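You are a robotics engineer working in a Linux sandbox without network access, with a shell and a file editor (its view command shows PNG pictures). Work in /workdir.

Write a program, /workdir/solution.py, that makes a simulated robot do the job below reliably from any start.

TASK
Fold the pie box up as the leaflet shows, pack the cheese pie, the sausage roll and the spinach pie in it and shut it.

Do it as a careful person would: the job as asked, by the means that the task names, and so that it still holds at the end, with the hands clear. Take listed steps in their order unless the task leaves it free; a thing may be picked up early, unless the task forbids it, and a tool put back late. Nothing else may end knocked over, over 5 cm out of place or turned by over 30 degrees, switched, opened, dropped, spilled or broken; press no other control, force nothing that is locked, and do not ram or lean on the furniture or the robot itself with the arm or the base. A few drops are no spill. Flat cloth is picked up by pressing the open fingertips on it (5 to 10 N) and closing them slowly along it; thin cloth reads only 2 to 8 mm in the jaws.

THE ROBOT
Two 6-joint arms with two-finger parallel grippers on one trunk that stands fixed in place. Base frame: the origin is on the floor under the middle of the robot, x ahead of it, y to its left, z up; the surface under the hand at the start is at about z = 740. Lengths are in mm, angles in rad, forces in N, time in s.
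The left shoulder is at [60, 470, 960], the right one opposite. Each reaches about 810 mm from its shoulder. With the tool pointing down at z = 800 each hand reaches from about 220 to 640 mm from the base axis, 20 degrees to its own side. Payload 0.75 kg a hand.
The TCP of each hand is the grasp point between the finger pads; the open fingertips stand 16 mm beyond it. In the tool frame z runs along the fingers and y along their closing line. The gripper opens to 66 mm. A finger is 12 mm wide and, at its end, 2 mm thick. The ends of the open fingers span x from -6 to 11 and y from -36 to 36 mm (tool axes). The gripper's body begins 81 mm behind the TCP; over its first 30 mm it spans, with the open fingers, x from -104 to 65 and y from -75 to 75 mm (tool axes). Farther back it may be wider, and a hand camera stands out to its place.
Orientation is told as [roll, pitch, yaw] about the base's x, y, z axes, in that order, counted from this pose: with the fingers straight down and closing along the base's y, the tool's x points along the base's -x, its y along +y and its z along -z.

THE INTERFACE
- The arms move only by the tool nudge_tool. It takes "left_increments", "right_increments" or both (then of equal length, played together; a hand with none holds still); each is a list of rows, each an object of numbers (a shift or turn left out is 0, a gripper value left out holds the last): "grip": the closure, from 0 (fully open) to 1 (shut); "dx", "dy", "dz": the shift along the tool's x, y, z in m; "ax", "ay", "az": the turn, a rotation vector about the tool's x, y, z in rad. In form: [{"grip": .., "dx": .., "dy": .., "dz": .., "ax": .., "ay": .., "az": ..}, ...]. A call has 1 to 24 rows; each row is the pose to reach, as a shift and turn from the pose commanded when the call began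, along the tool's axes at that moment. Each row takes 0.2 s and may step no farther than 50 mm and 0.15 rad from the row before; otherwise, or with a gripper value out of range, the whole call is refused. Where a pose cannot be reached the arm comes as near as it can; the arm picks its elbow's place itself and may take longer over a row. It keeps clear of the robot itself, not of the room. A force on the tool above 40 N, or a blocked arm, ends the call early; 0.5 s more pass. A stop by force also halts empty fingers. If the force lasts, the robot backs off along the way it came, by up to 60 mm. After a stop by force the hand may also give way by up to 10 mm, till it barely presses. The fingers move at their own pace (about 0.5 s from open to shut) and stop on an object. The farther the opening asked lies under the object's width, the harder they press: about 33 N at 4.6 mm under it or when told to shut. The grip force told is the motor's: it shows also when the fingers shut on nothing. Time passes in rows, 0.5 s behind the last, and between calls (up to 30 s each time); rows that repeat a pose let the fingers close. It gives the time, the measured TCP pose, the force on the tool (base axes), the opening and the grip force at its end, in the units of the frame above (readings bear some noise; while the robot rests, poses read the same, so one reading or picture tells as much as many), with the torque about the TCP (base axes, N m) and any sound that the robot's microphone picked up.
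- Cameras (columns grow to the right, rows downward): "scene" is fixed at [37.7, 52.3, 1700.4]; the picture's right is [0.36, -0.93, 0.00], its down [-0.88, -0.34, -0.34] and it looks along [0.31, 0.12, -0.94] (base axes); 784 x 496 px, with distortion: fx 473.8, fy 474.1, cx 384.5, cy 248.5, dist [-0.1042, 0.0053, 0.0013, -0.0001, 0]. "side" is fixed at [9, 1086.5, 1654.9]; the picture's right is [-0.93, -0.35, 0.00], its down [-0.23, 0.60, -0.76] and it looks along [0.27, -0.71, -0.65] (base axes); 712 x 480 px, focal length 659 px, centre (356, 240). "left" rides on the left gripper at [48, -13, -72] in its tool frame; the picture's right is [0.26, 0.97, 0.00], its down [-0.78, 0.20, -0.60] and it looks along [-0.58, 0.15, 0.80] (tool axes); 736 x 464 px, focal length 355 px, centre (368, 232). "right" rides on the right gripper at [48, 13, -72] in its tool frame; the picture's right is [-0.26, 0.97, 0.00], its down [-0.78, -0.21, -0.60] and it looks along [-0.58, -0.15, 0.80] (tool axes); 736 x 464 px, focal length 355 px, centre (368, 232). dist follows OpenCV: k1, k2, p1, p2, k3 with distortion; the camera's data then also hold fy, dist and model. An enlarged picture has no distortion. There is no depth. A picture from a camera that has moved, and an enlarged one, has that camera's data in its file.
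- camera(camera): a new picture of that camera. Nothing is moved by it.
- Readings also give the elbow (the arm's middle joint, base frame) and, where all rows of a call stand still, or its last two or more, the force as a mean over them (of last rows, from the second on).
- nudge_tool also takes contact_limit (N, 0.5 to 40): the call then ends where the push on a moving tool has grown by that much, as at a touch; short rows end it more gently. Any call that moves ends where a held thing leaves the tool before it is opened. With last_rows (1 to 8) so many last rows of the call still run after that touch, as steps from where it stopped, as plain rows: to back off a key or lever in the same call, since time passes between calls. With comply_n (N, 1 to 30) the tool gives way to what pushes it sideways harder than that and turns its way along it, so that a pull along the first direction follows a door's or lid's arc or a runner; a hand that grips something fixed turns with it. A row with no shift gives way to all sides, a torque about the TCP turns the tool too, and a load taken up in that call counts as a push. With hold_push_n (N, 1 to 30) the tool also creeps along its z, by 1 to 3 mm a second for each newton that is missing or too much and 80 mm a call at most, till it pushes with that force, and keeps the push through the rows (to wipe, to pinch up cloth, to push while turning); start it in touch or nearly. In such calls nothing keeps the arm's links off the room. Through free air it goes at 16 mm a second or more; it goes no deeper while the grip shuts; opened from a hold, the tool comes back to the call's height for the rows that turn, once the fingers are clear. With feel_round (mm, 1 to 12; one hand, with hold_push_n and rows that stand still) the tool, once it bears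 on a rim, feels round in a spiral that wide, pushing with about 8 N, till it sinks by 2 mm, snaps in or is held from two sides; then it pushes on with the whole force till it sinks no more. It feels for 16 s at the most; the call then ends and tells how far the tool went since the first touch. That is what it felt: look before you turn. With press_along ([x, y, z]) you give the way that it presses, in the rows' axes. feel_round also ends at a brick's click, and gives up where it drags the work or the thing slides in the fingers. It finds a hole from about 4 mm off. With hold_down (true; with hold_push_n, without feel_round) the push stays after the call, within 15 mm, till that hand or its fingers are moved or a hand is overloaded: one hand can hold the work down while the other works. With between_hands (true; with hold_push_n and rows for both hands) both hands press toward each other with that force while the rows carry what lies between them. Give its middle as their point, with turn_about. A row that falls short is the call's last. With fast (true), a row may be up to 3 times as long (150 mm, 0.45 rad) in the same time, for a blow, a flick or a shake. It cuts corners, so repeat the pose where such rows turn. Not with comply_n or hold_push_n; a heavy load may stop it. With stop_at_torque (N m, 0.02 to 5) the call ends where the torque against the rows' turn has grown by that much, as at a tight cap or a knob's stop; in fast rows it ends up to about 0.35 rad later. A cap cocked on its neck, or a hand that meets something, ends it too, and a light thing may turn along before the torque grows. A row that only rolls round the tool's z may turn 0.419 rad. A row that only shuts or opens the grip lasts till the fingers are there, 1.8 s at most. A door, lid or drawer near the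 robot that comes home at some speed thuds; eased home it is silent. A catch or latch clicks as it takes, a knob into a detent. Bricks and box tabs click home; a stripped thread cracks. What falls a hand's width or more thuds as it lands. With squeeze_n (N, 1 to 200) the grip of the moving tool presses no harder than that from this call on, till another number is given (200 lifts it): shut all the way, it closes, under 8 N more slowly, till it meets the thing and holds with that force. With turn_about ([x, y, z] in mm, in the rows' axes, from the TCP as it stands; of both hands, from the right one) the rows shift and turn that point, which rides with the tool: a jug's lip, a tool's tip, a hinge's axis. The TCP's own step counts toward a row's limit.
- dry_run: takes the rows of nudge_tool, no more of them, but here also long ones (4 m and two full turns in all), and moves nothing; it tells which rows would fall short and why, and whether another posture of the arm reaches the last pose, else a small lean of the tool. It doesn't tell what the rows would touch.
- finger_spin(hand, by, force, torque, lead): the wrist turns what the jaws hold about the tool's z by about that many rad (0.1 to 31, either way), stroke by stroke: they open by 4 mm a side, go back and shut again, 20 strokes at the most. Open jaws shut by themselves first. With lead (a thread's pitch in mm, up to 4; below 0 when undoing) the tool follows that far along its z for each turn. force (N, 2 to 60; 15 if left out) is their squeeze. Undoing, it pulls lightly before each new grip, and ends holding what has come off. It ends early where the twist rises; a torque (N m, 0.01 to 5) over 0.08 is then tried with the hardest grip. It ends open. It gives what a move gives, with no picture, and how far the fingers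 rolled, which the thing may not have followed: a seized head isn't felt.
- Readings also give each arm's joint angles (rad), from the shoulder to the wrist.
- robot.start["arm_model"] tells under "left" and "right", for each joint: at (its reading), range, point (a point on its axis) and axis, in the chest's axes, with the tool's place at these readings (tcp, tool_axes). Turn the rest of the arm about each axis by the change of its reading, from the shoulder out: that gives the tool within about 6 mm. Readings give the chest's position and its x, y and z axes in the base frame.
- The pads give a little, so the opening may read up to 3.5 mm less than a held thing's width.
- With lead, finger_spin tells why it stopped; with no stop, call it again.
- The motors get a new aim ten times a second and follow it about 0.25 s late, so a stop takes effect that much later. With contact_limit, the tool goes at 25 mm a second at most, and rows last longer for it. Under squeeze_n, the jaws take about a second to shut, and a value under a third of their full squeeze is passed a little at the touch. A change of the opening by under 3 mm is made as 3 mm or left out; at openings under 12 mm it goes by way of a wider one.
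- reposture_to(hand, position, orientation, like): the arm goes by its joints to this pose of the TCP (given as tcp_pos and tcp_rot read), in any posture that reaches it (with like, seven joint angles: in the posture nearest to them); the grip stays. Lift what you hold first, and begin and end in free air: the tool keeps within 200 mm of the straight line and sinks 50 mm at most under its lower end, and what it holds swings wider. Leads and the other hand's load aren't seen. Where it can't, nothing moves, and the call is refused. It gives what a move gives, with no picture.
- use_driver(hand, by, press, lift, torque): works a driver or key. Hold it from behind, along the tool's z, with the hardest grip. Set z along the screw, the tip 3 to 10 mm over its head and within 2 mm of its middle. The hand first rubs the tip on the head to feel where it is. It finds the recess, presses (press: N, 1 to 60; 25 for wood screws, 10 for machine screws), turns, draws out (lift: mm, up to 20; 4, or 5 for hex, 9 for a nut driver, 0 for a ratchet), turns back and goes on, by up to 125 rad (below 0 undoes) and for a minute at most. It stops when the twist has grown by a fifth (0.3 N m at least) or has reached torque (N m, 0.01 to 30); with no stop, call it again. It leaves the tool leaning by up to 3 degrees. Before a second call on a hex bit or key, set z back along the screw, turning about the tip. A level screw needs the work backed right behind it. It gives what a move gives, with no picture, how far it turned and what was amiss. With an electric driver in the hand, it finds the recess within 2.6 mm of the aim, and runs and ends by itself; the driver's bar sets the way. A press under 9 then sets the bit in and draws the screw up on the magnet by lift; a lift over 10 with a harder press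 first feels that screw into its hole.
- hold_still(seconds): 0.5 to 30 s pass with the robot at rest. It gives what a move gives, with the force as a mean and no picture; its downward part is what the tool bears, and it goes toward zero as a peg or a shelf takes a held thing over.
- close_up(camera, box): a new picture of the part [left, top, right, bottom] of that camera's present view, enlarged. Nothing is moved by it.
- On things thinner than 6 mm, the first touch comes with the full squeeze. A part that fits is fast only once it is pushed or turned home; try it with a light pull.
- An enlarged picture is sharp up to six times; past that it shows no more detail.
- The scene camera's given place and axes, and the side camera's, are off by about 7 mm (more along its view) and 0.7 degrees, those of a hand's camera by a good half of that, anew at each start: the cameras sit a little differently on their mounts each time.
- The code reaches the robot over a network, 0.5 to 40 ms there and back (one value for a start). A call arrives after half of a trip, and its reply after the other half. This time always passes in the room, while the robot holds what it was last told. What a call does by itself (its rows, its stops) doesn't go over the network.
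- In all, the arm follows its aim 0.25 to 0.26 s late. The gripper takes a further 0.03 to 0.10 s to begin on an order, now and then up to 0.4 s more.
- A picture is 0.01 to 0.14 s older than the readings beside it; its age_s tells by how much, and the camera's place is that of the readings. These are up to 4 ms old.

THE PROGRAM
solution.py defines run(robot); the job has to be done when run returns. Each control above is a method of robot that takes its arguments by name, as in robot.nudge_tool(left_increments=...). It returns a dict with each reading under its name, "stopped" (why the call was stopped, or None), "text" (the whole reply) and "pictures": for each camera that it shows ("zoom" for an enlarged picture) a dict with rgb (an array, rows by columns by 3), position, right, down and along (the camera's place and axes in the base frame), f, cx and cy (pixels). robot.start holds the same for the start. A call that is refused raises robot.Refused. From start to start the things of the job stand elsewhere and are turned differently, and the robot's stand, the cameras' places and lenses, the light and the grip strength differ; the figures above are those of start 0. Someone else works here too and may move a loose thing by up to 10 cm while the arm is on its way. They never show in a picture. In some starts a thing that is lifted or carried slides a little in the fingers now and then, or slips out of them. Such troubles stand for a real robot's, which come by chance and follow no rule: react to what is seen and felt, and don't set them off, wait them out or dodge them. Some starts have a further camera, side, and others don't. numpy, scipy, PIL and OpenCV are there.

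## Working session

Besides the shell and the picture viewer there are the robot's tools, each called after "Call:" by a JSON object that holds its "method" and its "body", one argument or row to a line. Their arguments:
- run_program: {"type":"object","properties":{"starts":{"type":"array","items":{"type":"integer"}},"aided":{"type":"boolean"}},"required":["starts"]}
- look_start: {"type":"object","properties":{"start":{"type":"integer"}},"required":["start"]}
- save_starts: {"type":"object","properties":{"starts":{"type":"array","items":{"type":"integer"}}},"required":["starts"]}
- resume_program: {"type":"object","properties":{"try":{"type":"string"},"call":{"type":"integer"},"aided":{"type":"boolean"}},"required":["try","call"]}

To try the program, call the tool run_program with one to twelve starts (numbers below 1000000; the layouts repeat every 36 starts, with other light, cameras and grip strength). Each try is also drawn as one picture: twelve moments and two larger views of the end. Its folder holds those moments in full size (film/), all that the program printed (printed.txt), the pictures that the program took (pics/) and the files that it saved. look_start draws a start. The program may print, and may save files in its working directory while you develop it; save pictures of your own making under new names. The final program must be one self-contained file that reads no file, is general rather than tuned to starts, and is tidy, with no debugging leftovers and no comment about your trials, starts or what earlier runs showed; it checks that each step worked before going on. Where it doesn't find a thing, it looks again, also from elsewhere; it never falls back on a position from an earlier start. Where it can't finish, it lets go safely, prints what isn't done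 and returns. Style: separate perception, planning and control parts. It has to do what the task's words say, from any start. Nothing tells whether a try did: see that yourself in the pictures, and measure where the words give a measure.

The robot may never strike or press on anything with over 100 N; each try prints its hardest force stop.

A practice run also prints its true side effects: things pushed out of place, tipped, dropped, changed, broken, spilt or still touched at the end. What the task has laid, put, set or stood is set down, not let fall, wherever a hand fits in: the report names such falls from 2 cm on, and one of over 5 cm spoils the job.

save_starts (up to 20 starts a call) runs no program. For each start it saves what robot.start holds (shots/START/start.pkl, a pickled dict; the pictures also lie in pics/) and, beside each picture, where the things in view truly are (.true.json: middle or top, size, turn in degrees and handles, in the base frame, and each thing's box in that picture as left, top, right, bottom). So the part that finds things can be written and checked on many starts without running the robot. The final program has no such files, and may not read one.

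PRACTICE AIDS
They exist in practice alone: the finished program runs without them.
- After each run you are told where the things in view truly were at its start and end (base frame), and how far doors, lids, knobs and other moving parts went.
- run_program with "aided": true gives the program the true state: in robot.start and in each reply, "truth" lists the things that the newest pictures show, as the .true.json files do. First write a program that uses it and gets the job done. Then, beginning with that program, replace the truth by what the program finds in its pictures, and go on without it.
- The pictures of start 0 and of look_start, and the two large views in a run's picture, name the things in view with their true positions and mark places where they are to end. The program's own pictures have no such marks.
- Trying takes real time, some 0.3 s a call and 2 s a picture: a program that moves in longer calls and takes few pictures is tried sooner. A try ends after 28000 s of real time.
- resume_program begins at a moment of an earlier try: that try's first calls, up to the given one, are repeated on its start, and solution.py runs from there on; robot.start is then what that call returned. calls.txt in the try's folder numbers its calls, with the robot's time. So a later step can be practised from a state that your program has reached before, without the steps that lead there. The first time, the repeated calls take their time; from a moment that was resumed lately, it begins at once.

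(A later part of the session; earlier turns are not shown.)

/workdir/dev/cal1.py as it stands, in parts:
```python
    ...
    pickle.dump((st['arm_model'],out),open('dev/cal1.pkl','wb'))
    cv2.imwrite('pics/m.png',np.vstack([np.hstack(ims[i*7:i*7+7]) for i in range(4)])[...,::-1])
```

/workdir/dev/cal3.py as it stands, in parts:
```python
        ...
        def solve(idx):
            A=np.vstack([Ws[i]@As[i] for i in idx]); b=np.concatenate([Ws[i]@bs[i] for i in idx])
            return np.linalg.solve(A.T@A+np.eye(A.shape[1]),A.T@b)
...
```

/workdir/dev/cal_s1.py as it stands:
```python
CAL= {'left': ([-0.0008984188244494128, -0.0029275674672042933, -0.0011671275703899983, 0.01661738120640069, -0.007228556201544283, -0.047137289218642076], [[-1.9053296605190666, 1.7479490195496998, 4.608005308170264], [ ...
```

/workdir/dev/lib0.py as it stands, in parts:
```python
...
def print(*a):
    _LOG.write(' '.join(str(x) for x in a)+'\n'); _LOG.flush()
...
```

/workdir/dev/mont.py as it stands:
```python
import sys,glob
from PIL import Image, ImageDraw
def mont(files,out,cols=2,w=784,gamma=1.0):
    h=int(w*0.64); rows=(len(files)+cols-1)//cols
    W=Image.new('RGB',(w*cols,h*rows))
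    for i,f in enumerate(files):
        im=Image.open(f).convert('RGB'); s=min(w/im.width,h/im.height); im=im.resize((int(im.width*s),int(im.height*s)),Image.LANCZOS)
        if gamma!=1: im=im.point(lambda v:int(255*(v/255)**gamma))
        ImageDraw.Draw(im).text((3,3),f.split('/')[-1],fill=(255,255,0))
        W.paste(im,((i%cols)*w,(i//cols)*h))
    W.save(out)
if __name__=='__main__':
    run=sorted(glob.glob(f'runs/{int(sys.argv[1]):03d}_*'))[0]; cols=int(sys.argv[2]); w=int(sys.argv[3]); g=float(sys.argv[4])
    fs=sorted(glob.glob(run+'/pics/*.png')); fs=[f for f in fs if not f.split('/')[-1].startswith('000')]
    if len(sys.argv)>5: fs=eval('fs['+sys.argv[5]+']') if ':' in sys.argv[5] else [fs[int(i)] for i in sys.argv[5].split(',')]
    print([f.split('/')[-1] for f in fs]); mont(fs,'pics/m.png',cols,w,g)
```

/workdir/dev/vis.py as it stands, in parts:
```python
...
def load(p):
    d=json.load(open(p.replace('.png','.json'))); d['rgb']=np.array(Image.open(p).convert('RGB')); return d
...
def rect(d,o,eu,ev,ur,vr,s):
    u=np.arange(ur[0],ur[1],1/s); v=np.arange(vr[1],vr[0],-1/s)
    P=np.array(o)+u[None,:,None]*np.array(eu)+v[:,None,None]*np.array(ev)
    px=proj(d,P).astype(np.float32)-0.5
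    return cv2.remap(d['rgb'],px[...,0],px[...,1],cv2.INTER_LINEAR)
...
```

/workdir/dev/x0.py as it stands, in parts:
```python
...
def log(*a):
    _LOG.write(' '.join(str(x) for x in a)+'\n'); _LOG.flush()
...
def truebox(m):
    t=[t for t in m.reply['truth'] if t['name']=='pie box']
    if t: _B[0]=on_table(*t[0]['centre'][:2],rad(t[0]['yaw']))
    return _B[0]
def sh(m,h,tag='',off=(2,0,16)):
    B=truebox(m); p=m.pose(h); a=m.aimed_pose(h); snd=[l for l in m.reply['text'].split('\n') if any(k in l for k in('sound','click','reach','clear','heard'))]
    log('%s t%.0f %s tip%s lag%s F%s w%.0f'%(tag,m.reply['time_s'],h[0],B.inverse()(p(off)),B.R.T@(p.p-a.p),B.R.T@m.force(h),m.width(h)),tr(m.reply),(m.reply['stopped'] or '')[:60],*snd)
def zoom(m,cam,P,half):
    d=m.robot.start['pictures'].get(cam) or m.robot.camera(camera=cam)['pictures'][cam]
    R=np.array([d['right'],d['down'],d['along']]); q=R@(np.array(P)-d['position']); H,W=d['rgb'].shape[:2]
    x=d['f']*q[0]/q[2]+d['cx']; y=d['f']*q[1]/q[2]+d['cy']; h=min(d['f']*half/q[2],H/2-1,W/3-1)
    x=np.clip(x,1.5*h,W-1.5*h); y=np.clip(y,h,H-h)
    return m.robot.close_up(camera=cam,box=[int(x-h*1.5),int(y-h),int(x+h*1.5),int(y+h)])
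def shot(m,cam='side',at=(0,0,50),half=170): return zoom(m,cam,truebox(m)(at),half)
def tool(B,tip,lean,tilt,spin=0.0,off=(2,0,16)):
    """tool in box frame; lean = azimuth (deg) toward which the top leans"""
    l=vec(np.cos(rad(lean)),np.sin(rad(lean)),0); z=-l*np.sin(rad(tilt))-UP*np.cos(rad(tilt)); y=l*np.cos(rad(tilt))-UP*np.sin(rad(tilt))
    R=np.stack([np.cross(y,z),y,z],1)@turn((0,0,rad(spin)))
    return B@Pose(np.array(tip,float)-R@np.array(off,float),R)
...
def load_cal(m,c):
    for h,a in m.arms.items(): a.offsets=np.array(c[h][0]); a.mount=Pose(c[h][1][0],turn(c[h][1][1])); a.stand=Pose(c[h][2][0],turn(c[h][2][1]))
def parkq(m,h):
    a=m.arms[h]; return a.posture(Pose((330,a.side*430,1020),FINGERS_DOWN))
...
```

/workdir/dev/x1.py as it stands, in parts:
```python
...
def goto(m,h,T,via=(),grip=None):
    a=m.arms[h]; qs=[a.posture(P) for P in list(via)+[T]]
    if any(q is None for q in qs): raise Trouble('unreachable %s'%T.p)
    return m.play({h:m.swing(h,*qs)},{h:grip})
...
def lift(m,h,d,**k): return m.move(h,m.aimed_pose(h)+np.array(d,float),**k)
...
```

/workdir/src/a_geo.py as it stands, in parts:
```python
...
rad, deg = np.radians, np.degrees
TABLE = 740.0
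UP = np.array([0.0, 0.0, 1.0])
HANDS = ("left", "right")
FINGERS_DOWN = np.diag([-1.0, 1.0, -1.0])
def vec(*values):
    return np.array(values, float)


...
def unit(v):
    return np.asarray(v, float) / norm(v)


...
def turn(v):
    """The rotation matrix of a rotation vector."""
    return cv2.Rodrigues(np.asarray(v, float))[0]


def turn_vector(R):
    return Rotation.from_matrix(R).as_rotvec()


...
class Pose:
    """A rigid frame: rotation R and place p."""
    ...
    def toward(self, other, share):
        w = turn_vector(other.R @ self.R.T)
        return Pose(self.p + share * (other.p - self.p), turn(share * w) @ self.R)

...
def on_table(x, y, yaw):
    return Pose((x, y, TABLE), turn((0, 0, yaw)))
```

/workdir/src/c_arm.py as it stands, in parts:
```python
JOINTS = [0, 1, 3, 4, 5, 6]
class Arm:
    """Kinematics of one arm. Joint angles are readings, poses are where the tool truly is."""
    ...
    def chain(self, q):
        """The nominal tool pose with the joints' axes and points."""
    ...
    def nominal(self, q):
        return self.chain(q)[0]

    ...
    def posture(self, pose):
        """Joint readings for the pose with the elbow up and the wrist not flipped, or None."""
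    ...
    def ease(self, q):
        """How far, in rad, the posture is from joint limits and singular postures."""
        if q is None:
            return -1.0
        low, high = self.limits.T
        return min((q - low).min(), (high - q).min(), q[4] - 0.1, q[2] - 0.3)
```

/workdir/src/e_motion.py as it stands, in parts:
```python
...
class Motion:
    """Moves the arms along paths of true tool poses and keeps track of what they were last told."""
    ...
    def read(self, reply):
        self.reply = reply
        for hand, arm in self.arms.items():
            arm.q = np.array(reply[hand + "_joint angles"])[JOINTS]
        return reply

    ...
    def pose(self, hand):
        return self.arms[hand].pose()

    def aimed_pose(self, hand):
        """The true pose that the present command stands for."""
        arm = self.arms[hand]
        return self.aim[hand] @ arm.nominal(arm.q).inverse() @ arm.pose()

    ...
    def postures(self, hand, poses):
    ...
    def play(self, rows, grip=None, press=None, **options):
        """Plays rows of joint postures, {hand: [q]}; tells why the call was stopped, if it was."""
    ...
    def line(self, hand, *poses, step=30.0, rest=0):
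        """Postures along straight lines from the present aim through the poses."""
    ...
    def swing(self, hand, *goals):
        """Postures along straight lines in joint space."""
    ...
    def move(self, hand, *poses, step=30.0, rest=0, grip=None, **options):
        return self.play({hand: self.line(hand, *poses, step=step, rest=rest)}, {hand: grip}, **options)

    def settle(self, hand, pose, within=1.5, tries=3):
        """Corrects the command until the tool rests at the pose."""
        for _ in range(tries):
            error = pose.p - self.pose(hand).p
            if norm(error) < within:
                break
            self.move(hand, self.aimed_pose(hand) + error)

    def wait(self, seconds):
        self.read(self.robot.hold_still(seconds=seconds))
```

```bash
cd /workdir; cat > lg <<'E'
#!/bin/bash
d=$(ls -d runs/[0-9]* | tail -1); echo $d; cut -c1-${W:-230} $d/log.txt | tail -${1:-60}
python3 dev/mont.py $((10#${d:5:3})) ${2:-3} ${3:-520} 0.75 ${4:-0:} | cut -c1-10 >/dev/null
E
chmod +x lg; ./lg
```

```text
runs/017_start1
stopped in row 5 (left hand): the force on the tool changed by as much as was asked; the commanded pose now lies on the row's line, as far along as the tool got
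touch t85 l tip[-0.1  0.   2.9] lag[0.2 0.3 0.6] F[-0.9 -1.6  2. ] w66 box[372, 171, 741] y-96 t0 stopped in row 5 (left hand): the force on the tool changed 
dragged t91 l tip[-28.   20.7   2.2] lag[-2.8  3.3 -0.2] F[-6.7 -3.   6.8] w66 box[349, 124, 741] y-87 t0 
off t93 l tip[-30.7  17.8  24.9] lag[ -2.4  -2.7 -16.4] F[ 0.4  0.3 -2.4] w66 box[349, 124, 741] y-87 t0 
h-touch t99 l tip[ 0.1 41.4 12.5] lag[-0.4 -0.1 -0. ] F[ 0.7 -0.  -0.7] w66 box[349, 124, 741] y-87 t0 stopped in row 4 (left hand): the force on the tool changed 
hold t101 l tip[-1.  42.1  4.9] lag[-0.5  0.5 -0.4] F[-8.4 -8.1 15.7] w66 box[349, 123, 741] y-87 t0 
```

```bash
cd /workdir; cat >> dev/x1.py <<'E'
def repost(m,h,q):
    t=m.arms[h].nominal(q); e=Rotation.from_matrix(t.R@FINGERS_DOWN).as_euler('xyz')
    m.read(m.robot.reposture_to(hand=h,position=t.p.tolist(),orientation=e.tolist())); m.aim[h]=t
E
cat > dev/e3.py <<'E'
def run(robot):
    m=Motion(robot); load_cal(m,CAL); robot.camera(camera='scene'); m.wait(0.5); REC=[]
    def rec(h): REC.append((h,m.aim[h].p,m.aim[h].R,{k:v for k,v in m.reply.items() if k not in('truth','pictures')}))
    for h in HANDS: repost(m,h,parkq(m,h)); rec(h)
    rng=np.random.default_rng(1); I=on_table(0,0,0)
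    for k in range(14):
        rows={}
        for h in HANDS:
            a=m.arms[h]; q=None
            while a.ease(q)<0.1: q=a.posture(tool(I,(rng.uniform(300,480),a.side*rng.uniform(170,450),rng.uniform(110,200)),a.side*rng.uniform(60,150),rng.uniform(0,40),rng.uniform(0,360))); q=q if q is not None and abs(q[5]-a.q[5])<1.2 else None
            rows[h]=m.swing(h,q)+[q]*2
        m.play(rows,{h:1 for h in HANDS}); rec('left'); rec('right')
    for tilt in(0,35):
        T=tool(I,(380,520,10),90,tilt,0); goto(m,'left',T,[T+vec(0,0,100)])
        for d in(-13,-4,-4,-4,4,4,4,4,10):
            m.move('left',m.aimed_pose('left')+vec(0,0,d),rest=2); rec('left'); sh(m,'left','p')
        lift(m,'left',(0,0,100))
    P=vec(420,250,850)
    for yaw,g in((70,0),(160,0),(160,1)):
        v=unit(P-robot.start['pictures']['side']['position'])
        z=unit(-UP+v*(v@UP)); x=unit(np.cross(z,v)); R=np.stack([x,np.cross(z,x),z],1)@turn((0,0,rad(yaw-70)))
        q=m.arms['left'].posture(Pose(P,R)); log(q)
        if q is None: continue
        m.play({'left':m.swing('left',q)+[q]*3},{'left':g}); r=zoom(m,'side',P-z*60,120)
        pickle.dump((m.pose('left').p,m.pose('left').R,r['pictures']['zoom']),open('sil%d_%d.pkl'%(yaw,g),'wb'))
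    pickle.dump((robot.start['arm_model'],REC),open('rec.pkl','wb'))
    lift(m,'left',(0,0,60))
    # two-handed turn
    B=truebox(m); at={'left':(-20,200),'right':(40,-90)}; vias=[on_table(350,200,rad(-80)),on_table(360,200,rad(-20)),on_table(365,150,rad(5))]
    def T(h,V,w): return tool(I,V((*at[h],w))-vec(0,0,TABLE),m.arms[h].side*110,30,90 if h=='left' else 90)
    for h in HANDS: goto(m,h,T(h,B,12),[T(h,B,120)],1); m.settle(h,T(h,B,12)); sh(m,h,'above')
    pa=(m.aim['left'].R.T@-UP).tolist()
    m.play({h:[m.arms[h].solve(m.aimed_pose(h))]*8 for h in HANDS},hold_push_n=6,press_along=pa)
    for h in HANDS: sh(m,h,'down')
    for V in vias:
        n=16; w={h:m.aimed_pose(h)((2,0,16))[2]-TABLE for h in HANDS}
        m.play({h:m.postures(h,[T(h,B.toward(V,(i+1)/n),w[h]) for i in range(n)]) for h in HANDS},hold_push_n=6,press_along=pa); B=V
        for h in HANDS: sh(m,h,'drag')
    shot(m,'scene',half=300)
E
./mk dev/cal_s1.py dev/x1.py dev/e3.py
```

```text
(no output)
```

Call:
{"method": "resume_program", "body": {
  "try": "runs/016_start1",
  "call": 31,
  "aided": true
}}

```text
start 1: the program crashed; ended at 147 s after 40 calls; force stops 1, the hardest at 40 N; side effects: none; picture: runs/018_start1/film.png
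truly, at the start (base frame, mm): pie box middle [371.0, 172.0, 741.0], turned -96.0 degrees; cheese pie middle [526.0, -306.0, 754.0], turned 54.0 degrees; pie box inside top [375.0, 171.0, 742.0], turned -96.0 degrees; sausage roll middle [455.0, -255.0, 755.0], turned 54.0 degrees; spinach pie middle [383.0, -203.0, 754.0], turned 54.0 degrees; pastry tray middle [455.0, -255.0, 744.0], turned 54.0 degrees; pie box front wall middle [281.0, 181.0, 741.0], turned to 0.0 degrees (shut 90.0, open 0.0); pie box right front ear middle [271.0, 67.0, 741.0], turned to -0.0 degrees (shut 90.0, open 0.0); pie box right outer wall middle [359.0, 49.0, 741.0], turned to -0.0 degrees (shut 90.0, open 0.0); pie box right wall top middle [356.0, 15.0, 741.0], turned to 0.0 degrees (shut 90.0, open 0.0); pie box back wall middle [461.0, 163.0, 741.0], turned to -0.0 degrees (shut 90.0, open 0.0); pie box right back ear middle [448.0, 49.0, 741.0], turned to 0.0 degrees (shut 90.0, open 0.0); pie box right inner wall middle [352.0, -18.0, 741.0], turned to 0.0 degrees (shut 90.0, open 0.0); pie box left front ear middle [294.0, 294.0, 741.0], turned to -0.0 degrees (shut 90.0, open 0.0); pie box left outer wall middle [383.0, 294.0, 741.0], turned to -0.0 degrees (shut 90.0, open 0.0); pie box left back ear middle [471.0, 277.0, 741.0], turned to 0.0 degrees (shut 90.0, open 0.0)
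truly, at the end (base frame, mm): pie box middle [371.0, 172.0, 741.0], turned -96.0 degrees; cheese pie middle [526.0, -306.0, 754.0], turned 54.0 degrees; pie box inside top [375.0, 171.0, 742.0], turned -96.0 degrees; sausage roll middle [455.0, -255.0, 755.0], turned 54.0 degrees; spinach pie middle [383.0, -203.0, 754.0], turned 54.0 degrees; pie box left inner wall middle [390.0, 362.0, 741.0], turned to 0.0 degrees (shut 90.0, open 0.0); pie box left wall top middle [386.0, 328.0, 741.0], turned to 0.0 degrees (shut 90.0, open 0.0); pastry tray middle [455.0, -255.0, 744.0], turned 54.0 degrees; pie box left outer wall middle [383.0, 294.0, 741.0], turned to -0.0 degrees (shut 90.0, open 0.0); pie box left front ear middle [294.0, 294.0, 741.0], turned to -0.0 degrees (shut 90.0, open 0.0); pie box left back ear middle [471.0, 277.0, 741.0], turned to 0.0 degrees (shut 90.0, open 0.0); pie box left lid wing middle [562.0, 260.0, 741.0], turned to 0.0 degrees (shut 90.0, open 0.0); pie box front wall middle [281.0, 181.0, 741.0], turned to 0.0 degrees (shut 90.0, open 0.0); pie box back wall middle [461.0, 163.0, 741.0], turned to -0.0 degrees (shut 90.0, open 0.0); pie box lid middle [550.0, 154.0, 741.0], turned to -0.0 degrees (shut 90.0, open 0.0)
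truly, parts that move: pie box front wall turns from 90 (shut) to 0 (open) degrees: 0 at the start, 0 to 0 on the way, 0 at the end; pie box right front ear turns from 90 (shut) to 0 (open) degrees: -0 at the start, -0 to -0 on the way, -0 at the end; pie box right outer wall turns from 90 (shut) to 0 (open) degrees: -0 at the start, -0 to -0 on the way, -0 at the end; pie box right wall top turns from 90 (shut) to 0 (open) degrees: 0 at the start, 0 to 0 on the way, 0 at the end; pie box back wall turns from 90 (shut) to 0 (open) degrees: -0 at the start, -0 to -0 on the way, -0 at the end; pie box right back ear turns from 90 (shut) to 0 (open) degrees: 0 at the start, 0 to 0 on the way, 0 at the end; pie box right inner wall turns from 90 (shut) to 0 (open) degrees: 0 at the start, 0 to 0 on the way, 0 at the end; pie box left front ear turns from 90 (shut) to 0 (open) degrees: -0 at the start, -0 to -0 on the way, -0 at the end
Traceback (most recent call last):
  File "solution.py", line 471, in run
    v=unit(P-robot.start['pictures']['side']['position'])
             ~~~~~~~~~~~~~~~~~~~~~~~^^^^^^^^
KeyError: 'side'
```

```bash
cd /workdir; W=150 ./lg; cat > dev/stiff.py <<'E'
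import pickle,sys,glob
exec(open('src/a_geo.py').read()); exec(open('src/c_arm.py').read())
np.set_printoptions(precision=3,suppress=True,linewidth=170)
am,REC=pickle.load(open(sorted(glob.glob('runs/*/rec.pkl'))[-1],'rb'))
st={'arm_model':am,'chest position':[0,0,960],'chest axes':np.eye(3)}
for h in HANDS:
    a=Arm(h,st); X=[];Y=[]
    for hh,p,R,r in REC:
        if hh!=h: continue
        a.q=np.array(r[h+'_joint angles'])[JOINTS]; t,ax,pt=a.chain(a.q)
        Rr=Rotation.from_euler('xyz',r[h+'_tcp_rot']).as_matrix()@FINGERS_DOWN
        J=np.vstack([np.cross(ax,t.p-pt).T/1000,ax.T]); dq=np.linalg.solve(J,np.r_[(p-r[h+'_tcp_pos'])/1000,turn_vector(R@Rr.T)])
        tau=-J.T@np.r_[r.get(h+'_mean force',r[h+'_contact_force']),r[h+'_wrist_torque']]; X.append(dq);Y.append(tau)
    X=np.array(X);Y=np.array(Y)
    for j in range(6):
        k,b=np.polyfit(X[:,j],Y[:,j],1); print(h,j,'k %.1f b %.2f res %.2f Nm  free|dq| %.4f |tau| %.2f'%(k,b,np.std(Y[:,j]-k*X[:,j]-b),np.median(np.abs(X[:15,j])),np.median(np.abs(Y[:15,j]))))
E
python3 dev/stiff.py;  python3 - <<'E'
import pickle,glob,sys,numpy as np,cv2
sys.path.insert(0,'dev')
from vis import *
ims=[]
for f in sorted(glob.glob('runs/018_start1/sil*.pkl')):
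    p,R,d=pickle.load(open(f,'rb')); e=R[:,0] if 'sil70' in f else R[:,1]
    a=rect(d,p,e,-R[:,2],(-120,120),(-30,170),2.5); a=(255*(a/255)**0.55).astype(np.uint8)[...,::-1].copy()
    for k in range(-120,120,20): cv2.line(a,(int((k+120)*2.5),0),(int((k+120)*2.5),500),(0,200,255) if k else (0,0,255),1)
    for k in range(-20,170,20): cv2.line(a,(0,int((170-k)*2.5)),(600,int((170-k)*2.5)),(0,200,255) if k else (0,0,255),1)
    cv2.putText(a,f[-12:],(5,20),0,0.6,(255,0,0),2); ims.append(a)
cv2.imwrite('pics/m.png',np.hstack(ims))
E
```

```text
runs/018_start1
p t122 l tip[-344.3  -27.4    0.6] lag[2.6 0.1 3.6] F[ 0.9 -0.2 13.6] w0 box[371, 172, 741] y-96 t0 
p t123 l tip[-344.4  -26.9    0.6] lag[2.4 0.5 7.6] F[ 1.4 -5.8 25. ] w0 box[371, 172, 741] y-96 t0 
p t125 l tip[-343.6  -27.3    0.3] lag[ 0.4 -0.6 -0.1] F[-0.1  0.7  0.3] w0 box[371, 172, 741] y-96 t0 stopped in row 3 (left hand): the force on the 
p t126 l tip[-343.7  -26.9    0.3] lag[ 0.2 -0.2  3.9] F[ 1.3 -4.3  8.9] w0 box[371, 172, 741] y-96 t0 
p t127 l tip[-343.7  -26.9    0.3] lag[ 0.2 -0.2 -0.1] F[0.2 0.9 1.8] w0 box[371, 172, 741] y-96 t0 
p t128 l tip[-343.3  -28.3    0.3] lag[ 0.6 -1.5 -4.1] F[-0.1  1.6 -2.9] w0 box[371, 172, 741] y-96 t0 
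p t130 l tip[-343.3  -28.3    4.2] lag[ 0.6 -1.6 -4.2] F[-0.7  2.5 -2.8] w0 box[371, 172, 741] y-96 t0 
p t131 l tip[-343.3  -28.1    8.8] lag[ 0.7 -1.4 -3.6] F[-0.2  2.7 -2.8] w0 box[371, 172, 741] y-96 t0 
p t132 l tip[-343.2  -28.4   17.9] lag[ 0.8 -1.7 -4.5] F[-0.4  2.7 -2.6] w0 box[371, 172, 741] y-96 t0 
p t136 l tip[-346.4  -27.3    2. ] lag[0.5 0.1 4.9] F[-0.2 -5.6 14.4] w0 box[371, 172, 741] y-96 t0 
p t138 l tip[-347.   -27.5    1.6] lag[-0.1 -0.2  8.5] F[ 0.1 -6.5 21.1] w0 box[371, 172, 741] y-96 t0 
p t139 l tip[-347.4  -27.2    1.5] lag[-0.6  0.1 12.3] F[ 0.2 -9.6 29. ] w0 box[371, 172, 741] y-96 t0 
p t140 l tip[-347.7  -26.5    1.5] lag[-1.   0.7 16.2] F[  0.5 -12.7  34.5] w0 box[371, 172, 741] y-96 t0 
p t141 l tip[-347.6  -26.6    1.6] lag[-0.9  0.6 12.3] F[  0.3 -10.5  28.8] w0 box[371, 172, 741] y-96 t0 
p t142 l tip[-347.4  -27.1    1.7] lag[-0.7  0.2  8.3] F[ 0.8 -6.7 21.1] w0 box[371, 172, 741] y-96 t0 
p t143 l tip[-347.   -27.6    1.5] lag[-0.3 -0.2  4.1] F[ 0.6 -2.8 13.5] w0 box[371, 172, 741] y-96 t0 
p t144 l tip[-346.4  -27.     2. ] lag[0.3 0.3 0.6] F[-0.1 -1.3  6.4] w0 box[371, 172, 741] y-96 t0 
p t145 l tip[-347.6  -27.6    7. ] lag[-0.8 -0.1 -4.3] F[-1.9  2.  -3.2] w0 box[371, 172, 741] y-96 t0 Traceback (most recent call last):
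  File "/workdir/dev/stiff.py", line 4, in <module>
    am,REC=pickle.load(open(sorted(glob.glob('runs/*/rec.pkl'))[-1],'rb'))
                            ~~~~~~~~~~~~~~~~~~~~~~~~~~~~~~~~~~~^^^^
IndexError: list index out of range
Traceback (most recent call last):
  File "<stdin>", line 11, in <module>
ValueError: need at least one array to concatenate
```

View /workdir/pics/m.png

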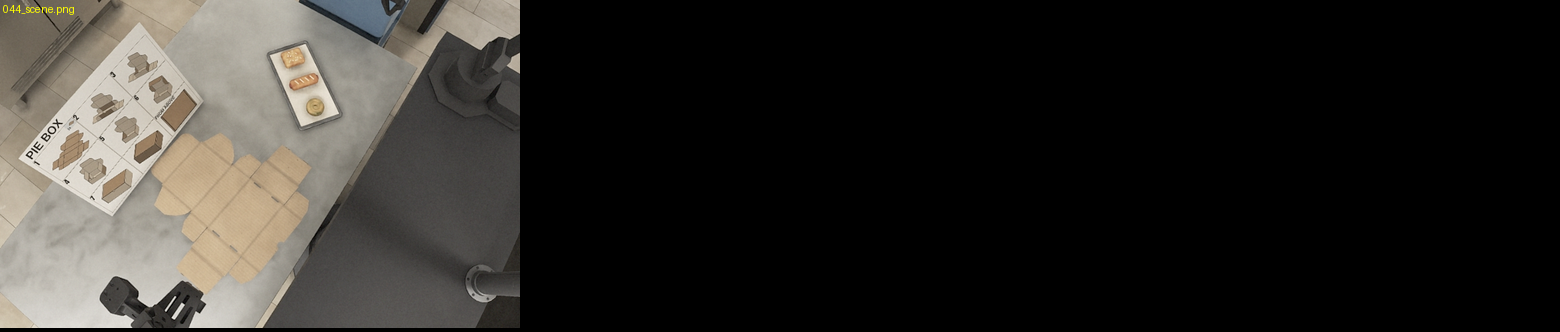

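```bash
cd /workdir; python3 - <<'E'
s=open('dev/e3.py').read()
s=s.replace("robot.start['pictures']['side']['position']","cam(m,'side')['position']")
s=s.replace("for d in(-13,-4,-4,-4,4,4,4,4,10):","for d in(-11,-3,-3,3,3,4,10):")
s=s.replace("    P=vec(420,250,850)\n","""    pickle.dump((robot.start['arm_model'],REC),open('rec.pkl','wb'))
    for hd in(False,True):
        T=tool(I,(380,520,10),90,0,0); goto(m,'left',T); m.move('left',m.aimed_pose('left'),rest=7,hold_push_n=8,press=-UP,**({'hold_down':True} if hd else {})); sh(m,'left','push'); log(m.reply['text'].split('chest axes')[0][-330:])
        m.wait(1); sh(m,'left','wait'); lift(m,'left',(0,0,0)); sh(m,'left','0'); lift(m,'left',(0,0,30)); sh(m,'left','30'); repost(m,'left',m.arms['left'].posture(T+vec(0,0,60)))
    lift(m,'left',(0,0,60))
    P=vec(420,250,850)
""")
open('dev/e3.py','w').write(s)
s=open('dev/x0.py').read()
s=s.replace("""def zoom(m,cam,P,half):
    d=m.robot.start['pictures'].get(cam) or m.robot.camera(camera=cam)['pictures'][cam]
""","""_CAM={}
def cam(m,c):
    if c not in _CAM: _CAM[c]=m.robot.start['pictures'].get(c) or m.robot.camera(camera=c)['pictures'][c]
    return _CAM[c]
def zoom(m,c,P,half):
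    d=cam(m,c)
""").replace("close_up(camera=cam,","close_up(camera=c,")
open('dev/x0.py','w').write(s)
E
./mk dev/cal_s1.py dev/x1.py dev/e3.py
cat > dev/sil.py <<'E'
import pickle,glob,sys,numpy as np,cv2
sys.path.insert(0,'dev')
from vis import *
ims=[]
for f in sorted(glob.glob(sys.argv[1]+'/sil*.pkl')):
    p,R,d=pickle.load(open(f,'rb')); e=R[:,0] if 'sil70' in f else R[:,1]
    a=rect(d,p,e,-R[:,2],(-120,120),(-30,170),2.5); a=(255*(a/255)**0.55).astype(np.uint8)[...,::-1].copy()
    for k in range(-120,120,20): cv2.line(a,(int((k+120)*2.5),0),(int((k+120)*2.5),500),(0,200,255) if k else (0,0,255),1)
    for k in range(-20,170,20): cv2.line(a,(0,int((170-k)*2.5)),(600,int((170-k)*2.5)),(0,200,255) if k else (0,0,255),1)
    cv2.putText(a,f[-12:],(5,20),0,0.6,(255,0,0),2); ims.append(a)
cv2.imwrite('pics/m.png',np.hstack(ims))
E
```

```text
(no output)
```

Call:
{"method": "resume_program", "body": {
  "try": "runs/016_start1",
  "call": 31,
  "aided": true
}}

```text
start 1: the program ran to its end; ended at 198 s after 72 calls; force stops 0; side effects: pie box front is still touched; pie box left dust is still touched; picture: runs/019_start1/film.png
truly, at the start (base frame, mm): pie box middle [371.0, 172.0, 741.0], turned -96.0 degrees; cheese pie middle [526.0, -306.0, 754.0], turned 54.0 degrees; pie box inside top [375.0, 171.0, 742.0], turned -96.0 degrees; sausage roll middle [455.0, -255.0, 755.0], turned 54.0 degrees; spinach pie middle [383.0, -203.0, 754.0], turned 54.0 degrees; pastry tray middle [455.0, -255.0, 744.0], turned 54.0 degrees; pie box front wall middle [281.0, 181.0, 741.0], turned to 0.0 degrees (shut 90.0, open 0.0); pie box right front ear middle [271.0, 67.0, 741.0], turned to -0.0 degrees (shut 90.0, open 0.0);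 pie box right outer wall middle [359.0, 49.0, 741.0], turned to -0.0 degrees (shut 90.0, open 0.0); pie box right wall top middle [356.0, 15.0, 741.0], turned to 0.0 degrees (shut 90.0, open 0.0); pie box back wall middle [461.0, 163.0, 741.0], turned to -0.0 degrees (shut 90.0, open 0.0); pie box right back ear middle [448.0, 49.0, 741.0], turned to 0.0 degrees (shut 90.0, open 0.0); pie box right inner wall middle [352.0, -18.0, 741.0], turned to 0.0 degrees (shut 90.0, open 0.0); pie box left front ear middle [294.0, 294.0, 741.0], turned to -0.0 degrees (shut 90.0, open 0.0); pie box left outer wall middle [383.0, 294.0, 741.0], turned to -0.0 degrees (shut 90.0, open 0.0); pie box left back ear middle [471.0, 277.0, 741.0], turned to 0.0 degrees (shut 90.0, open 0.0)
truly, at the end (base frame, mm): pie box middle [377.0, 177.0, 741.0], turned -20.0 degrees; cheese pie middle [526.0, -306.0, 754.0], turned 54.0 degrees; pie box inside top [378.0, 181.0, 742.0], turned -20.0 degrees; sausage roll middle [455.0, -255.0, 755.0], turned 54.0 degrees; spinach pie middle [383.0, -203.0, 754.0], turned 54.0 degrees; pie box left lid wing middle [340.0, 384.0, 741.0], turned to -0.0 degrees (shut 90.0, open 0.0); pie box right front ear middle [453.0, 54.0, 741.0], turned to 0.2 degrees (shut 90.0, open 0.0); pie box front wall middle [346.0, 92.0, 741.0], turned to 0.0 degrees (shut 90.0, open 0.0); pie box left back ear middle [301.0, 300.0, 741.0], turned to 0.3 degrees (shut 90.0, open 0.0); pie box lid middle [440.0, 346.0, 741.0], turned to 0.0 degrees (shut 90.0, open 0.0); pie box right outer wall middle [492.0, 134.0, 741.0], turned to 0.0 degrees (shut 90.0, open 0.0); pie box back wall middle [409.0, 262.0, 741.0], turned to -0.0 degrees (shut 90.0, open 0.0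); pie box right wall top middle [524.0, 122.0, 741.0], turned to 0.0 degrees (shut 90.0, open 0.0); pie box tuck flap middle [470.0, 426.0, 741.0], turned to 0.5 degrees (shut 90.0, open 0.0); pie box left outer wall middle [262.0, 220.0, 741.0], turned to 0.0 degrees (shut 90.0, open 0.0); pie box right inner wall middle [556.0, 110.0, 741.0], turned to 0.0 degrees (shut 90.0, open 0.0)
truly, parts that move: pie box front wall turns from 90 (shut) to 0 (open) degrees: 0 at the start, 0 to 0 on the way, 0 at the end; pie box right front ear turns from 90 (shut) to 0 (open) degrees: -0 at the start, -0 to 0.2 on the way, 0.2 at the end; pie box right outer wall turns from 90 (shut) to 0 (open) degrees: -0 at the start, -0 to -0 on the way, 0 at the end; pie box right wall top turns from 90 (shut) to 0 (open) degrees: 0 at the start, 0 to 0 on the way, 0 at the end; pie box back wall turns from 90 (shut) to 0 (open) degrees: -0 at the start, -0.1 to -0 on the way, -0 at the end; pie box right back ear turns from 90 (shut) to 0 (open) degrees: 0 at the start, 0 to 0 on the way, 0 at the end; pie box right inner wall turns from 90 (shut) to 0 (open) degrees: 0 at the start, 0 to 0 on the way, 0 at the end; pie box left front ear turns from 90 (shut) to 0 (open) degrees: -0 at the start, -0 to -0 on the way, 0 at the end
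```

```bash
cd /workdir; W=150 ./lg 70 | grep -v '^p t\|_joint\|_elbow\|_width\|_finger\|_torque\|chest\|_rot\|_pos'; python3 dev/stiff.py; python3 dev/sil.py runs/019_start1
```

```text
runs/019_start1
push t146 l tip[-349.4  -29.3    0.3] lag[-2.3 -1.9 -0.2] F[-0.5  0.9  4.4] w0 box[371, 172, 741] y-96 t0 
.1]
right_mean force: [-1.1, -0.14, 0.19]
left joints allow a turn about the tool's z of: [2.967, -3.142]

wait t147 l tip[-349.2  -28.8    0.9] lag[-2.1 -1.4  0.5] F[-1.7  1.   3.3] w0 box[371, 172, 741] y-96 t0 
0 t148 l tip[-349.2  -28.8    0.9] lag[-2.1 -1.4  0.5] F[-0.5  1.2  2.4] w0 box[371, 172, 741] y-96 t0 
30 t149 l tip[-347.8  -33.7   24.6] lag[-0.8 -6.  -5.9] F[-1.6  1.9 -1.4] w0 box[371, 172, 741] y-96 t0 
push t152 l tip[-346.6  -29.9    0. ] lag[ 0.4 -2.4 -0.2] F[1.7 0.8 6.9] w0 box[371, 172, 741] y-96 t0 
0.6]
right_mean force: [-0.76, -0.34, 0.04]
left joints allow a turn about the tool's z of: [2.967, -3.142]

wait t154 l tip[-346.8  -29.1    0.6] lag[ 0.2 -1.7  0.4] F[-0.9 -1.6 11.2] w0 box[371, 172, 741] y-96 t0 
0 t155 l tip[-346.8  -29.1    0.6] lag[ 0.2 -1.7  0.4] F[-0.  -1.7 12.2] w0 box[371, 172, 741] y-96 t0 
30 t155 l tip[-345.4  -33.9   20.6] lag[ 1.6 -6.2 -9.6] F[-1.3  2.3 -2.3] w0 box[371, 172, 741] y-96 t0 
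[0.2 0.5 1.8 0.9 1.1 2.6]
[0.2 0.5 1.8 0.9 1.1 1. ]
[0.2 0.5 1.8 0.9 1.1 1. ]
above t178 l tip[-19.  199.1  10.3] lag[ -4.5  -8.7 -12.9] F[-1.8 -6.6  1.7] w0 box[371, 172, 741] y-96 t0 
above t184 r tip[ 39.8 -92.    7.4] lag[  4.3  -3.9 -17.8] F[ 1.1 -0.5 -0.1] w0 box[370, 169, 741] y-95 t0 
down t186 l tip[-19.2 201.2   6.1] lag[ -2.9  -5.6 -17.1] F[-2.  -6.2  7. ] w0 box[372, 170, 741] y-96 t0 
down t186 r tip[ 39.3 -91.6   7.8] lag[  1.4  -2.4 -17.6] F[ 5.4 -1.7  7.7] w0 box[372, 170, 741] y-96 t0 
drag t190 l tip[-39.4 182.8   6.4] lag[ 16.2  -3.  -16.9] F[6.3 6.2 7.2] w0 box[361, 189, 741] y-87 t0 
drag t190 r tip[ 40.1 -90.5   7.4] lag[  1.2   4.2 -18. ] F[ 5.2 -1.5  7.3] w0 box[361, 189, 741] y-87 t0 
drag t194 l tip[-91.9 161.9   5.9] lag[  6.7   2.3 -17.2] F[6.9 3.7 7.2] w0 box[373, 211, 741] y-43 t0 
drag t194 r tip[ 54.2 -89.    8.3] lag[-15.5  -5.  -17.2] F[-1.5 -7.1  9.1] w0 box[373, 211, 741] y-43 t0 
drag t198 l tip[-99.5 153.1   5.3] lag[  5.2   9.3 -17.6] F[4.5 5.6 5.9] w0 box[377, 177, 741] y-20 t0 
drag t198 r tip[ 59.2 -90.    8.5] lag[-12.8   4.  -17. ] F[-1.6  0.3  6.3] w0 box[377, 177, 741] y-20 t0 
left 0 k 12.4 b 0.02 res 0.27 Nm  free|dq| 0.0067 |tau| 0.12
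left 1 k 147.5 b 2.35 res 1.45 Nm  free|dq| 0.0087 |tau| 0.30
left 2 k 117.0 b 0.75 res 0.42 Nm  free|dq| 0.0140 |tau| 1.22
left 3 k 19.0 b -0.05 res 0.12 Nm  free|dq| 0.0038 |tau| 0.10
left 4 k 105.0 b -0.08 res 0.80 Nm  free|dq| 0.0025 |tau| 0.71
left 5 k 3.0 b 0.01 res 0.05 Nm  free|dq| 0.0086 |tau| 0.06
right 0 k -12.9 b -0.04 res 0.21 Nm  free|dq| 0.0045 |tau| 0.16
right 1 k -2.0 b -0.10 res 0.28 Nm  free|dq| 0.0085 |tau| 0.16
right 2 k 105.9 b 0.88 res 0.54 Nm  free|dq| 0.0078 |tau| 1.39
right 3 k -4.0 b 0.01 res 0.14 Nm  free|dq| 0.0032 |tau| 0.11
right 4 k -62.2 b 0.09 res 0.67 Nm  free|dq| 0.0047 |tau| 0.82
right 5 k 2.2 b -0.00 res 0.04 Nm  free|dq| 0.0037 |tau| 0.03
```

View /workdir/pics/m.png

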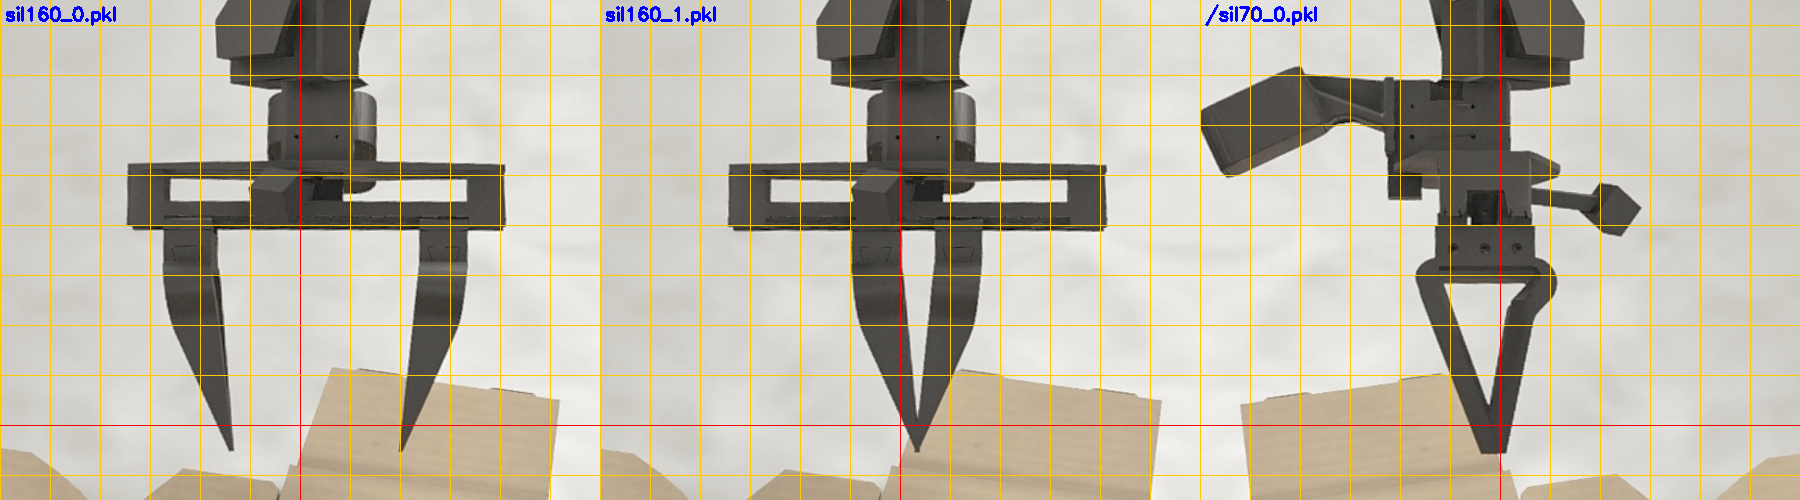

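```bash
cd /workdir
cat >> dev/stiff.py <<'E'
np.set_printoptions(precision=1)
for h in HANDS:
  a=Arm(h,st)
  for hh,p,R,r in REC:
    if hh!=h: continue
    a.q=np.array(r[h+'_joint angles'])[JOINTS]; t,ax,pt=a.chain(a.q)
    Rr=Rotation.from_euler('xyz',r[h+'_tcp_rot']).as_matrix()@FINGERS_DOWN
    J=np.vstack([np.cross(ax,t.p-pt).T/1000,ax.T]); dq=np.linalg.solve(J,np.r_[(p-r[h+'_tcp_pos'])/1000,turn_vector(R@Rr.T)])
    tau=-J.T@np.r_[r.get(h+'_mean force',r[h+'_contact_force']),r[h+'_wrist_torque']]
    print(h[0],'cmd-read',p-r[h+'_tcp_pos'],'dq',(dq*1000).round().astype(int),'tau',tau, 'fk',t.p-r[h+'_tcp_pos'])
E
python3 dev/stiff.py | tail -n +13 | sed -n '1,22p;30,44p'
```

```text
l cmd-read [0.7 1.3 0.7] dq [-2 -3  1 -4 -4 -3] tau [-0.1  0.4  0.6 -0.2  0.  -0.1] fk [-0.2  0.2 -0.2]
l cmd-read [-1.8 -0.9  2.4] dq [  3 -12   7   5  -5   0] tau [0.1 0.6 0.7 0.  0.1 0.1] fk [-0.4 -0.5  0.7]
l cmd-read [ 4.9 -2.   5.9] dq [  0  -1 -20   5   5  -9] tau [-0.5 -0.2 -1.5  0.1 -0.9 -0. ] fk [-0.1 -0.  -0.4]
l cmd-read [ 1.4  1.7 12.2] dq [ -4 -29  -1  -2   1   9] tau [ 0.3 -0.1  1.3 -0.1  0.8  0. ] fk [ 0.2 -0.3  0.3]
l cmd-read [1.5 1.3 7.4] dq [ -8 -26   4   6   1 -14] tau [0.2 0.  1.2 0.1 0.7 0. ] fk [ 0.2 -0.1  0.3]
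l cmd-read [ 6.4 -0.9 11.1] dq [ -8 -21 -14   1   6  10] tau [-0.3 -0.7 -0.6  0.2 -0.1  0.1] fk [-0.1  0.   0.3]
l cmd-read [1.6 4.5 1.7] dq [-19  -3  -4   0   2 -11] tau [ 0.1  0.1  1.2 -0.2  0.7  0. ] fk [-0.2  0.1  0.1]
l cmd-read [ 4.  -3.4  9.6] dq [  6  -9 -22  -3   6   0] tau [-0.3 -0.4 -1.5  0.1 -0.9 -0. ] fk [ 0.2  0.4 -0.3]
l cmd-read [ 0.9 -4.2  7.1] dq [ 13 -20  -4  -4  -3  18] tau [ 0.2 -0.1  0.8  0.1  0.5  0. ] fk [0.  0.  0.1]
l cmd-read [ 4.5 -7.   6.1] dq [  7  -1 -21   0  -1  -8] tau [-0.1 -0.3 -1.4  0.  -0.8 -0. ] fk [ 0.2 -0.   0.2]
l cmd-read [5.3 0.1 9.3] dq [ -1 -19 -14  -2  -3   9] tau [ 0.1 -0.8 -0.9  0.1  0.   0.1] fk [ 0.1 -0.1  0.3]
l cmd-read [ 2.6 -7.3  6.9] dq [  8  -7 -18   4   1  -4] tau [ 0.1 -0.3 -1.4  0.  -0.8 -0.1] fk [ 0.1 -0.2  0.1]
l cmd-read [1.6 2.4 7.3] dq [ -8 -18   1  11  -3  -8] tau [ 0.   0.   1.2 -0.   0.6  0.1] fk [ 0.1 -0.   0.4]
l cmd-read [ 2.9 -4.9  7.6] dq [  4  -7 -16  -1   0 -11] tau [ 0.  -0.3 -1.6 -0.1 -0.9 -0.1] fk [ 0.5  0.  -0. ]
l cmd-read [ 7.2 -0.6  7.3] dq [ -7  -6 -16   5  -1   0] tau [-0.4 -0.3 -1.5  0.3 -0.9  0.1] fk [ 0.1 -0.2  0.2]
l cmd-read [ 1.3  3.4 -1.5] dq [-9  6 -3 -3 -9 -8] tau [ 0.1  0.8  0.6  0.   0.1 -0. ] fk [-0.6  0.3 -0.2]
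l cmd-read [ 1.1  3.1 -4.3] dq [ -8  15  -3  -3 -16  -8] tau [ 0.1  4.4  0.4 -0.  -1.1 -0. ] fk [-0.4  0.1 -0. ]
l cmd-read [ 1.   2.9 -7.3] dq [ -8  23  -2  -2 -25  -9] tau [-0.   6.9  0.3  0.  -1.8  0. ] fk [-0.1  0.1  0.1]
l cmd-read [ 1.   2.9 -4.3] dq [ -7  14  -2  -5 -16  -5] tau [-0.3  5.7  0.1 -0.2 -1.5 -0.1] fk [-0.4  0.3  0.1]
l cmd-read [ 1.1  2.9 -1.4] dq [-8  5 -2 -2 -9 -8] tau [-0.4  4.   0.9 -0.1 -0.6  0. ] fk [-0.3  0.4 -0. ]
l cmd-read [1.2 3.  2.5] dq [-8 -7 -2 -2  4 -9] tau [-0.7  2.   1.4 -0.2  0.3  0. ] fk [0.3 0.4 0.2]
l cmd-read [4.6 3.4 7.7] dq [ -6 -24  -1  -6   0  -2] tau [-0.2 -0.4  0.7 -0.2  0.6 -0.1] fk [0.3 0.3 0.7]
r cmd-read [-0.2  1.   2.1] dq [ 6 -7 -1 -3 -1  6] tau [-0.1  0.1  0.5 -0.   0.3  0. ] fk [-0.   0.  -0.2]
r cmd-read [1.4 2.5 1.6] dq [  1   1  -3  13  -9 -14] tau [ 0.1  0.8  0.9 -0.1  0.3 -0. ] fk [ 0.3 -0.2  0.1]
r cmd-read [3.5 3.7 9.9] dq [  4  -8 -21  -3   5   3] tau [-0.4 -0.2 -1.5  0.  -1.  -0. ] fk [ 0.4 -0.4 -0.2]
r cmd-read [1.9 0.1 9.3] dq [ -2 -28   8   2  -9  -4] tau [-0.1 -0.1  0.9 -0.2  0.7 -0.1] fk [0.1 0.5 0.5]
r cmd-read [ 0.3 -0.7  5.9] dq [ -7 -20   0   6   5   3] tau [ 0.2  0.   1.1 -0.1  0.7  0. ] fk [ 0.2 -0.   0.3]
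r cmd-read [5.6 3.9 6.9] dq [  8  -5 -18   5   0  -4] tau [-0.3 -0.3 -1.5  0.3 -0.8 -0. ] fk [-0.  -0.  -0.2]
r cmd-read [-0.7  2.9  6.6] dq [  7 -21   2   2  -7  -4] tau [ 0.1  0.1  1.4 -0.1  0.9 -0. ] fk [-0.2  0.2  0.1]
r cmd-read [4.8 2.  7.6] dq [ -4  -8 -15   1   2  -4] tau [-0.2 -0.3 -1.6 -0.1 -0.9 -0. ] fk [0.4 0.6 0.8]
r cmd-read [ 2.4 -0.5  7.2] dq [ -4 -22   1  -1  -4  -6] tau [ 0.   0.1  1.4 -0.1  0.8 -0.1] fk [-0.2  0.2  0.3]
r cmd-read [ 0.7 -0.7  5.1] dq [ -3 -19   6   7  -4  -2] tau [ 0.2 -0.1  1.1 -0.2  0.6  0. ] fk [-0.1 -0.5 -0.5]
r cmd-read [-0.1 -0.   4.5] dq [ -2 -18   2   3   4   2] tau [ 0.3  0.2  1.3 -0.1  0.8 -0. ] fk [ 0.1 -0.6 -0.3]
r cmd-read [6.5 1.9 8.6] dq [ -5  -7 -19   0   3  -1] tau [-0.2 -0.3 -1.5  0.2 -0.8  0.1] fk [ 0.5 -0.   0.1]
r cmd-read [6.3 1.1 8.4] dq [ -5   0 -27   4   9  -9] tau [-0.4 -0.4 -1.6  0.1 -1.  -0. ] fk [ 0.5 -0.2 -0.3]
r cmd-read [ 2.9 -2.8 12.1] dq [-10 -23 -10   7   7 -15] tau [ 0.1 -0.1  1.2 -0.1  0.9  0. ] fk [-0.1 -0.5  0.2]
r cmd-read [4.6 0.2 7.7] dq [ -1  -3 -23   2  12  -1] tau [ 0.1 -0.4 -1.5  0.2 -0.8 -0. ] fk [ 0.1 -0.1 -0.3]
```

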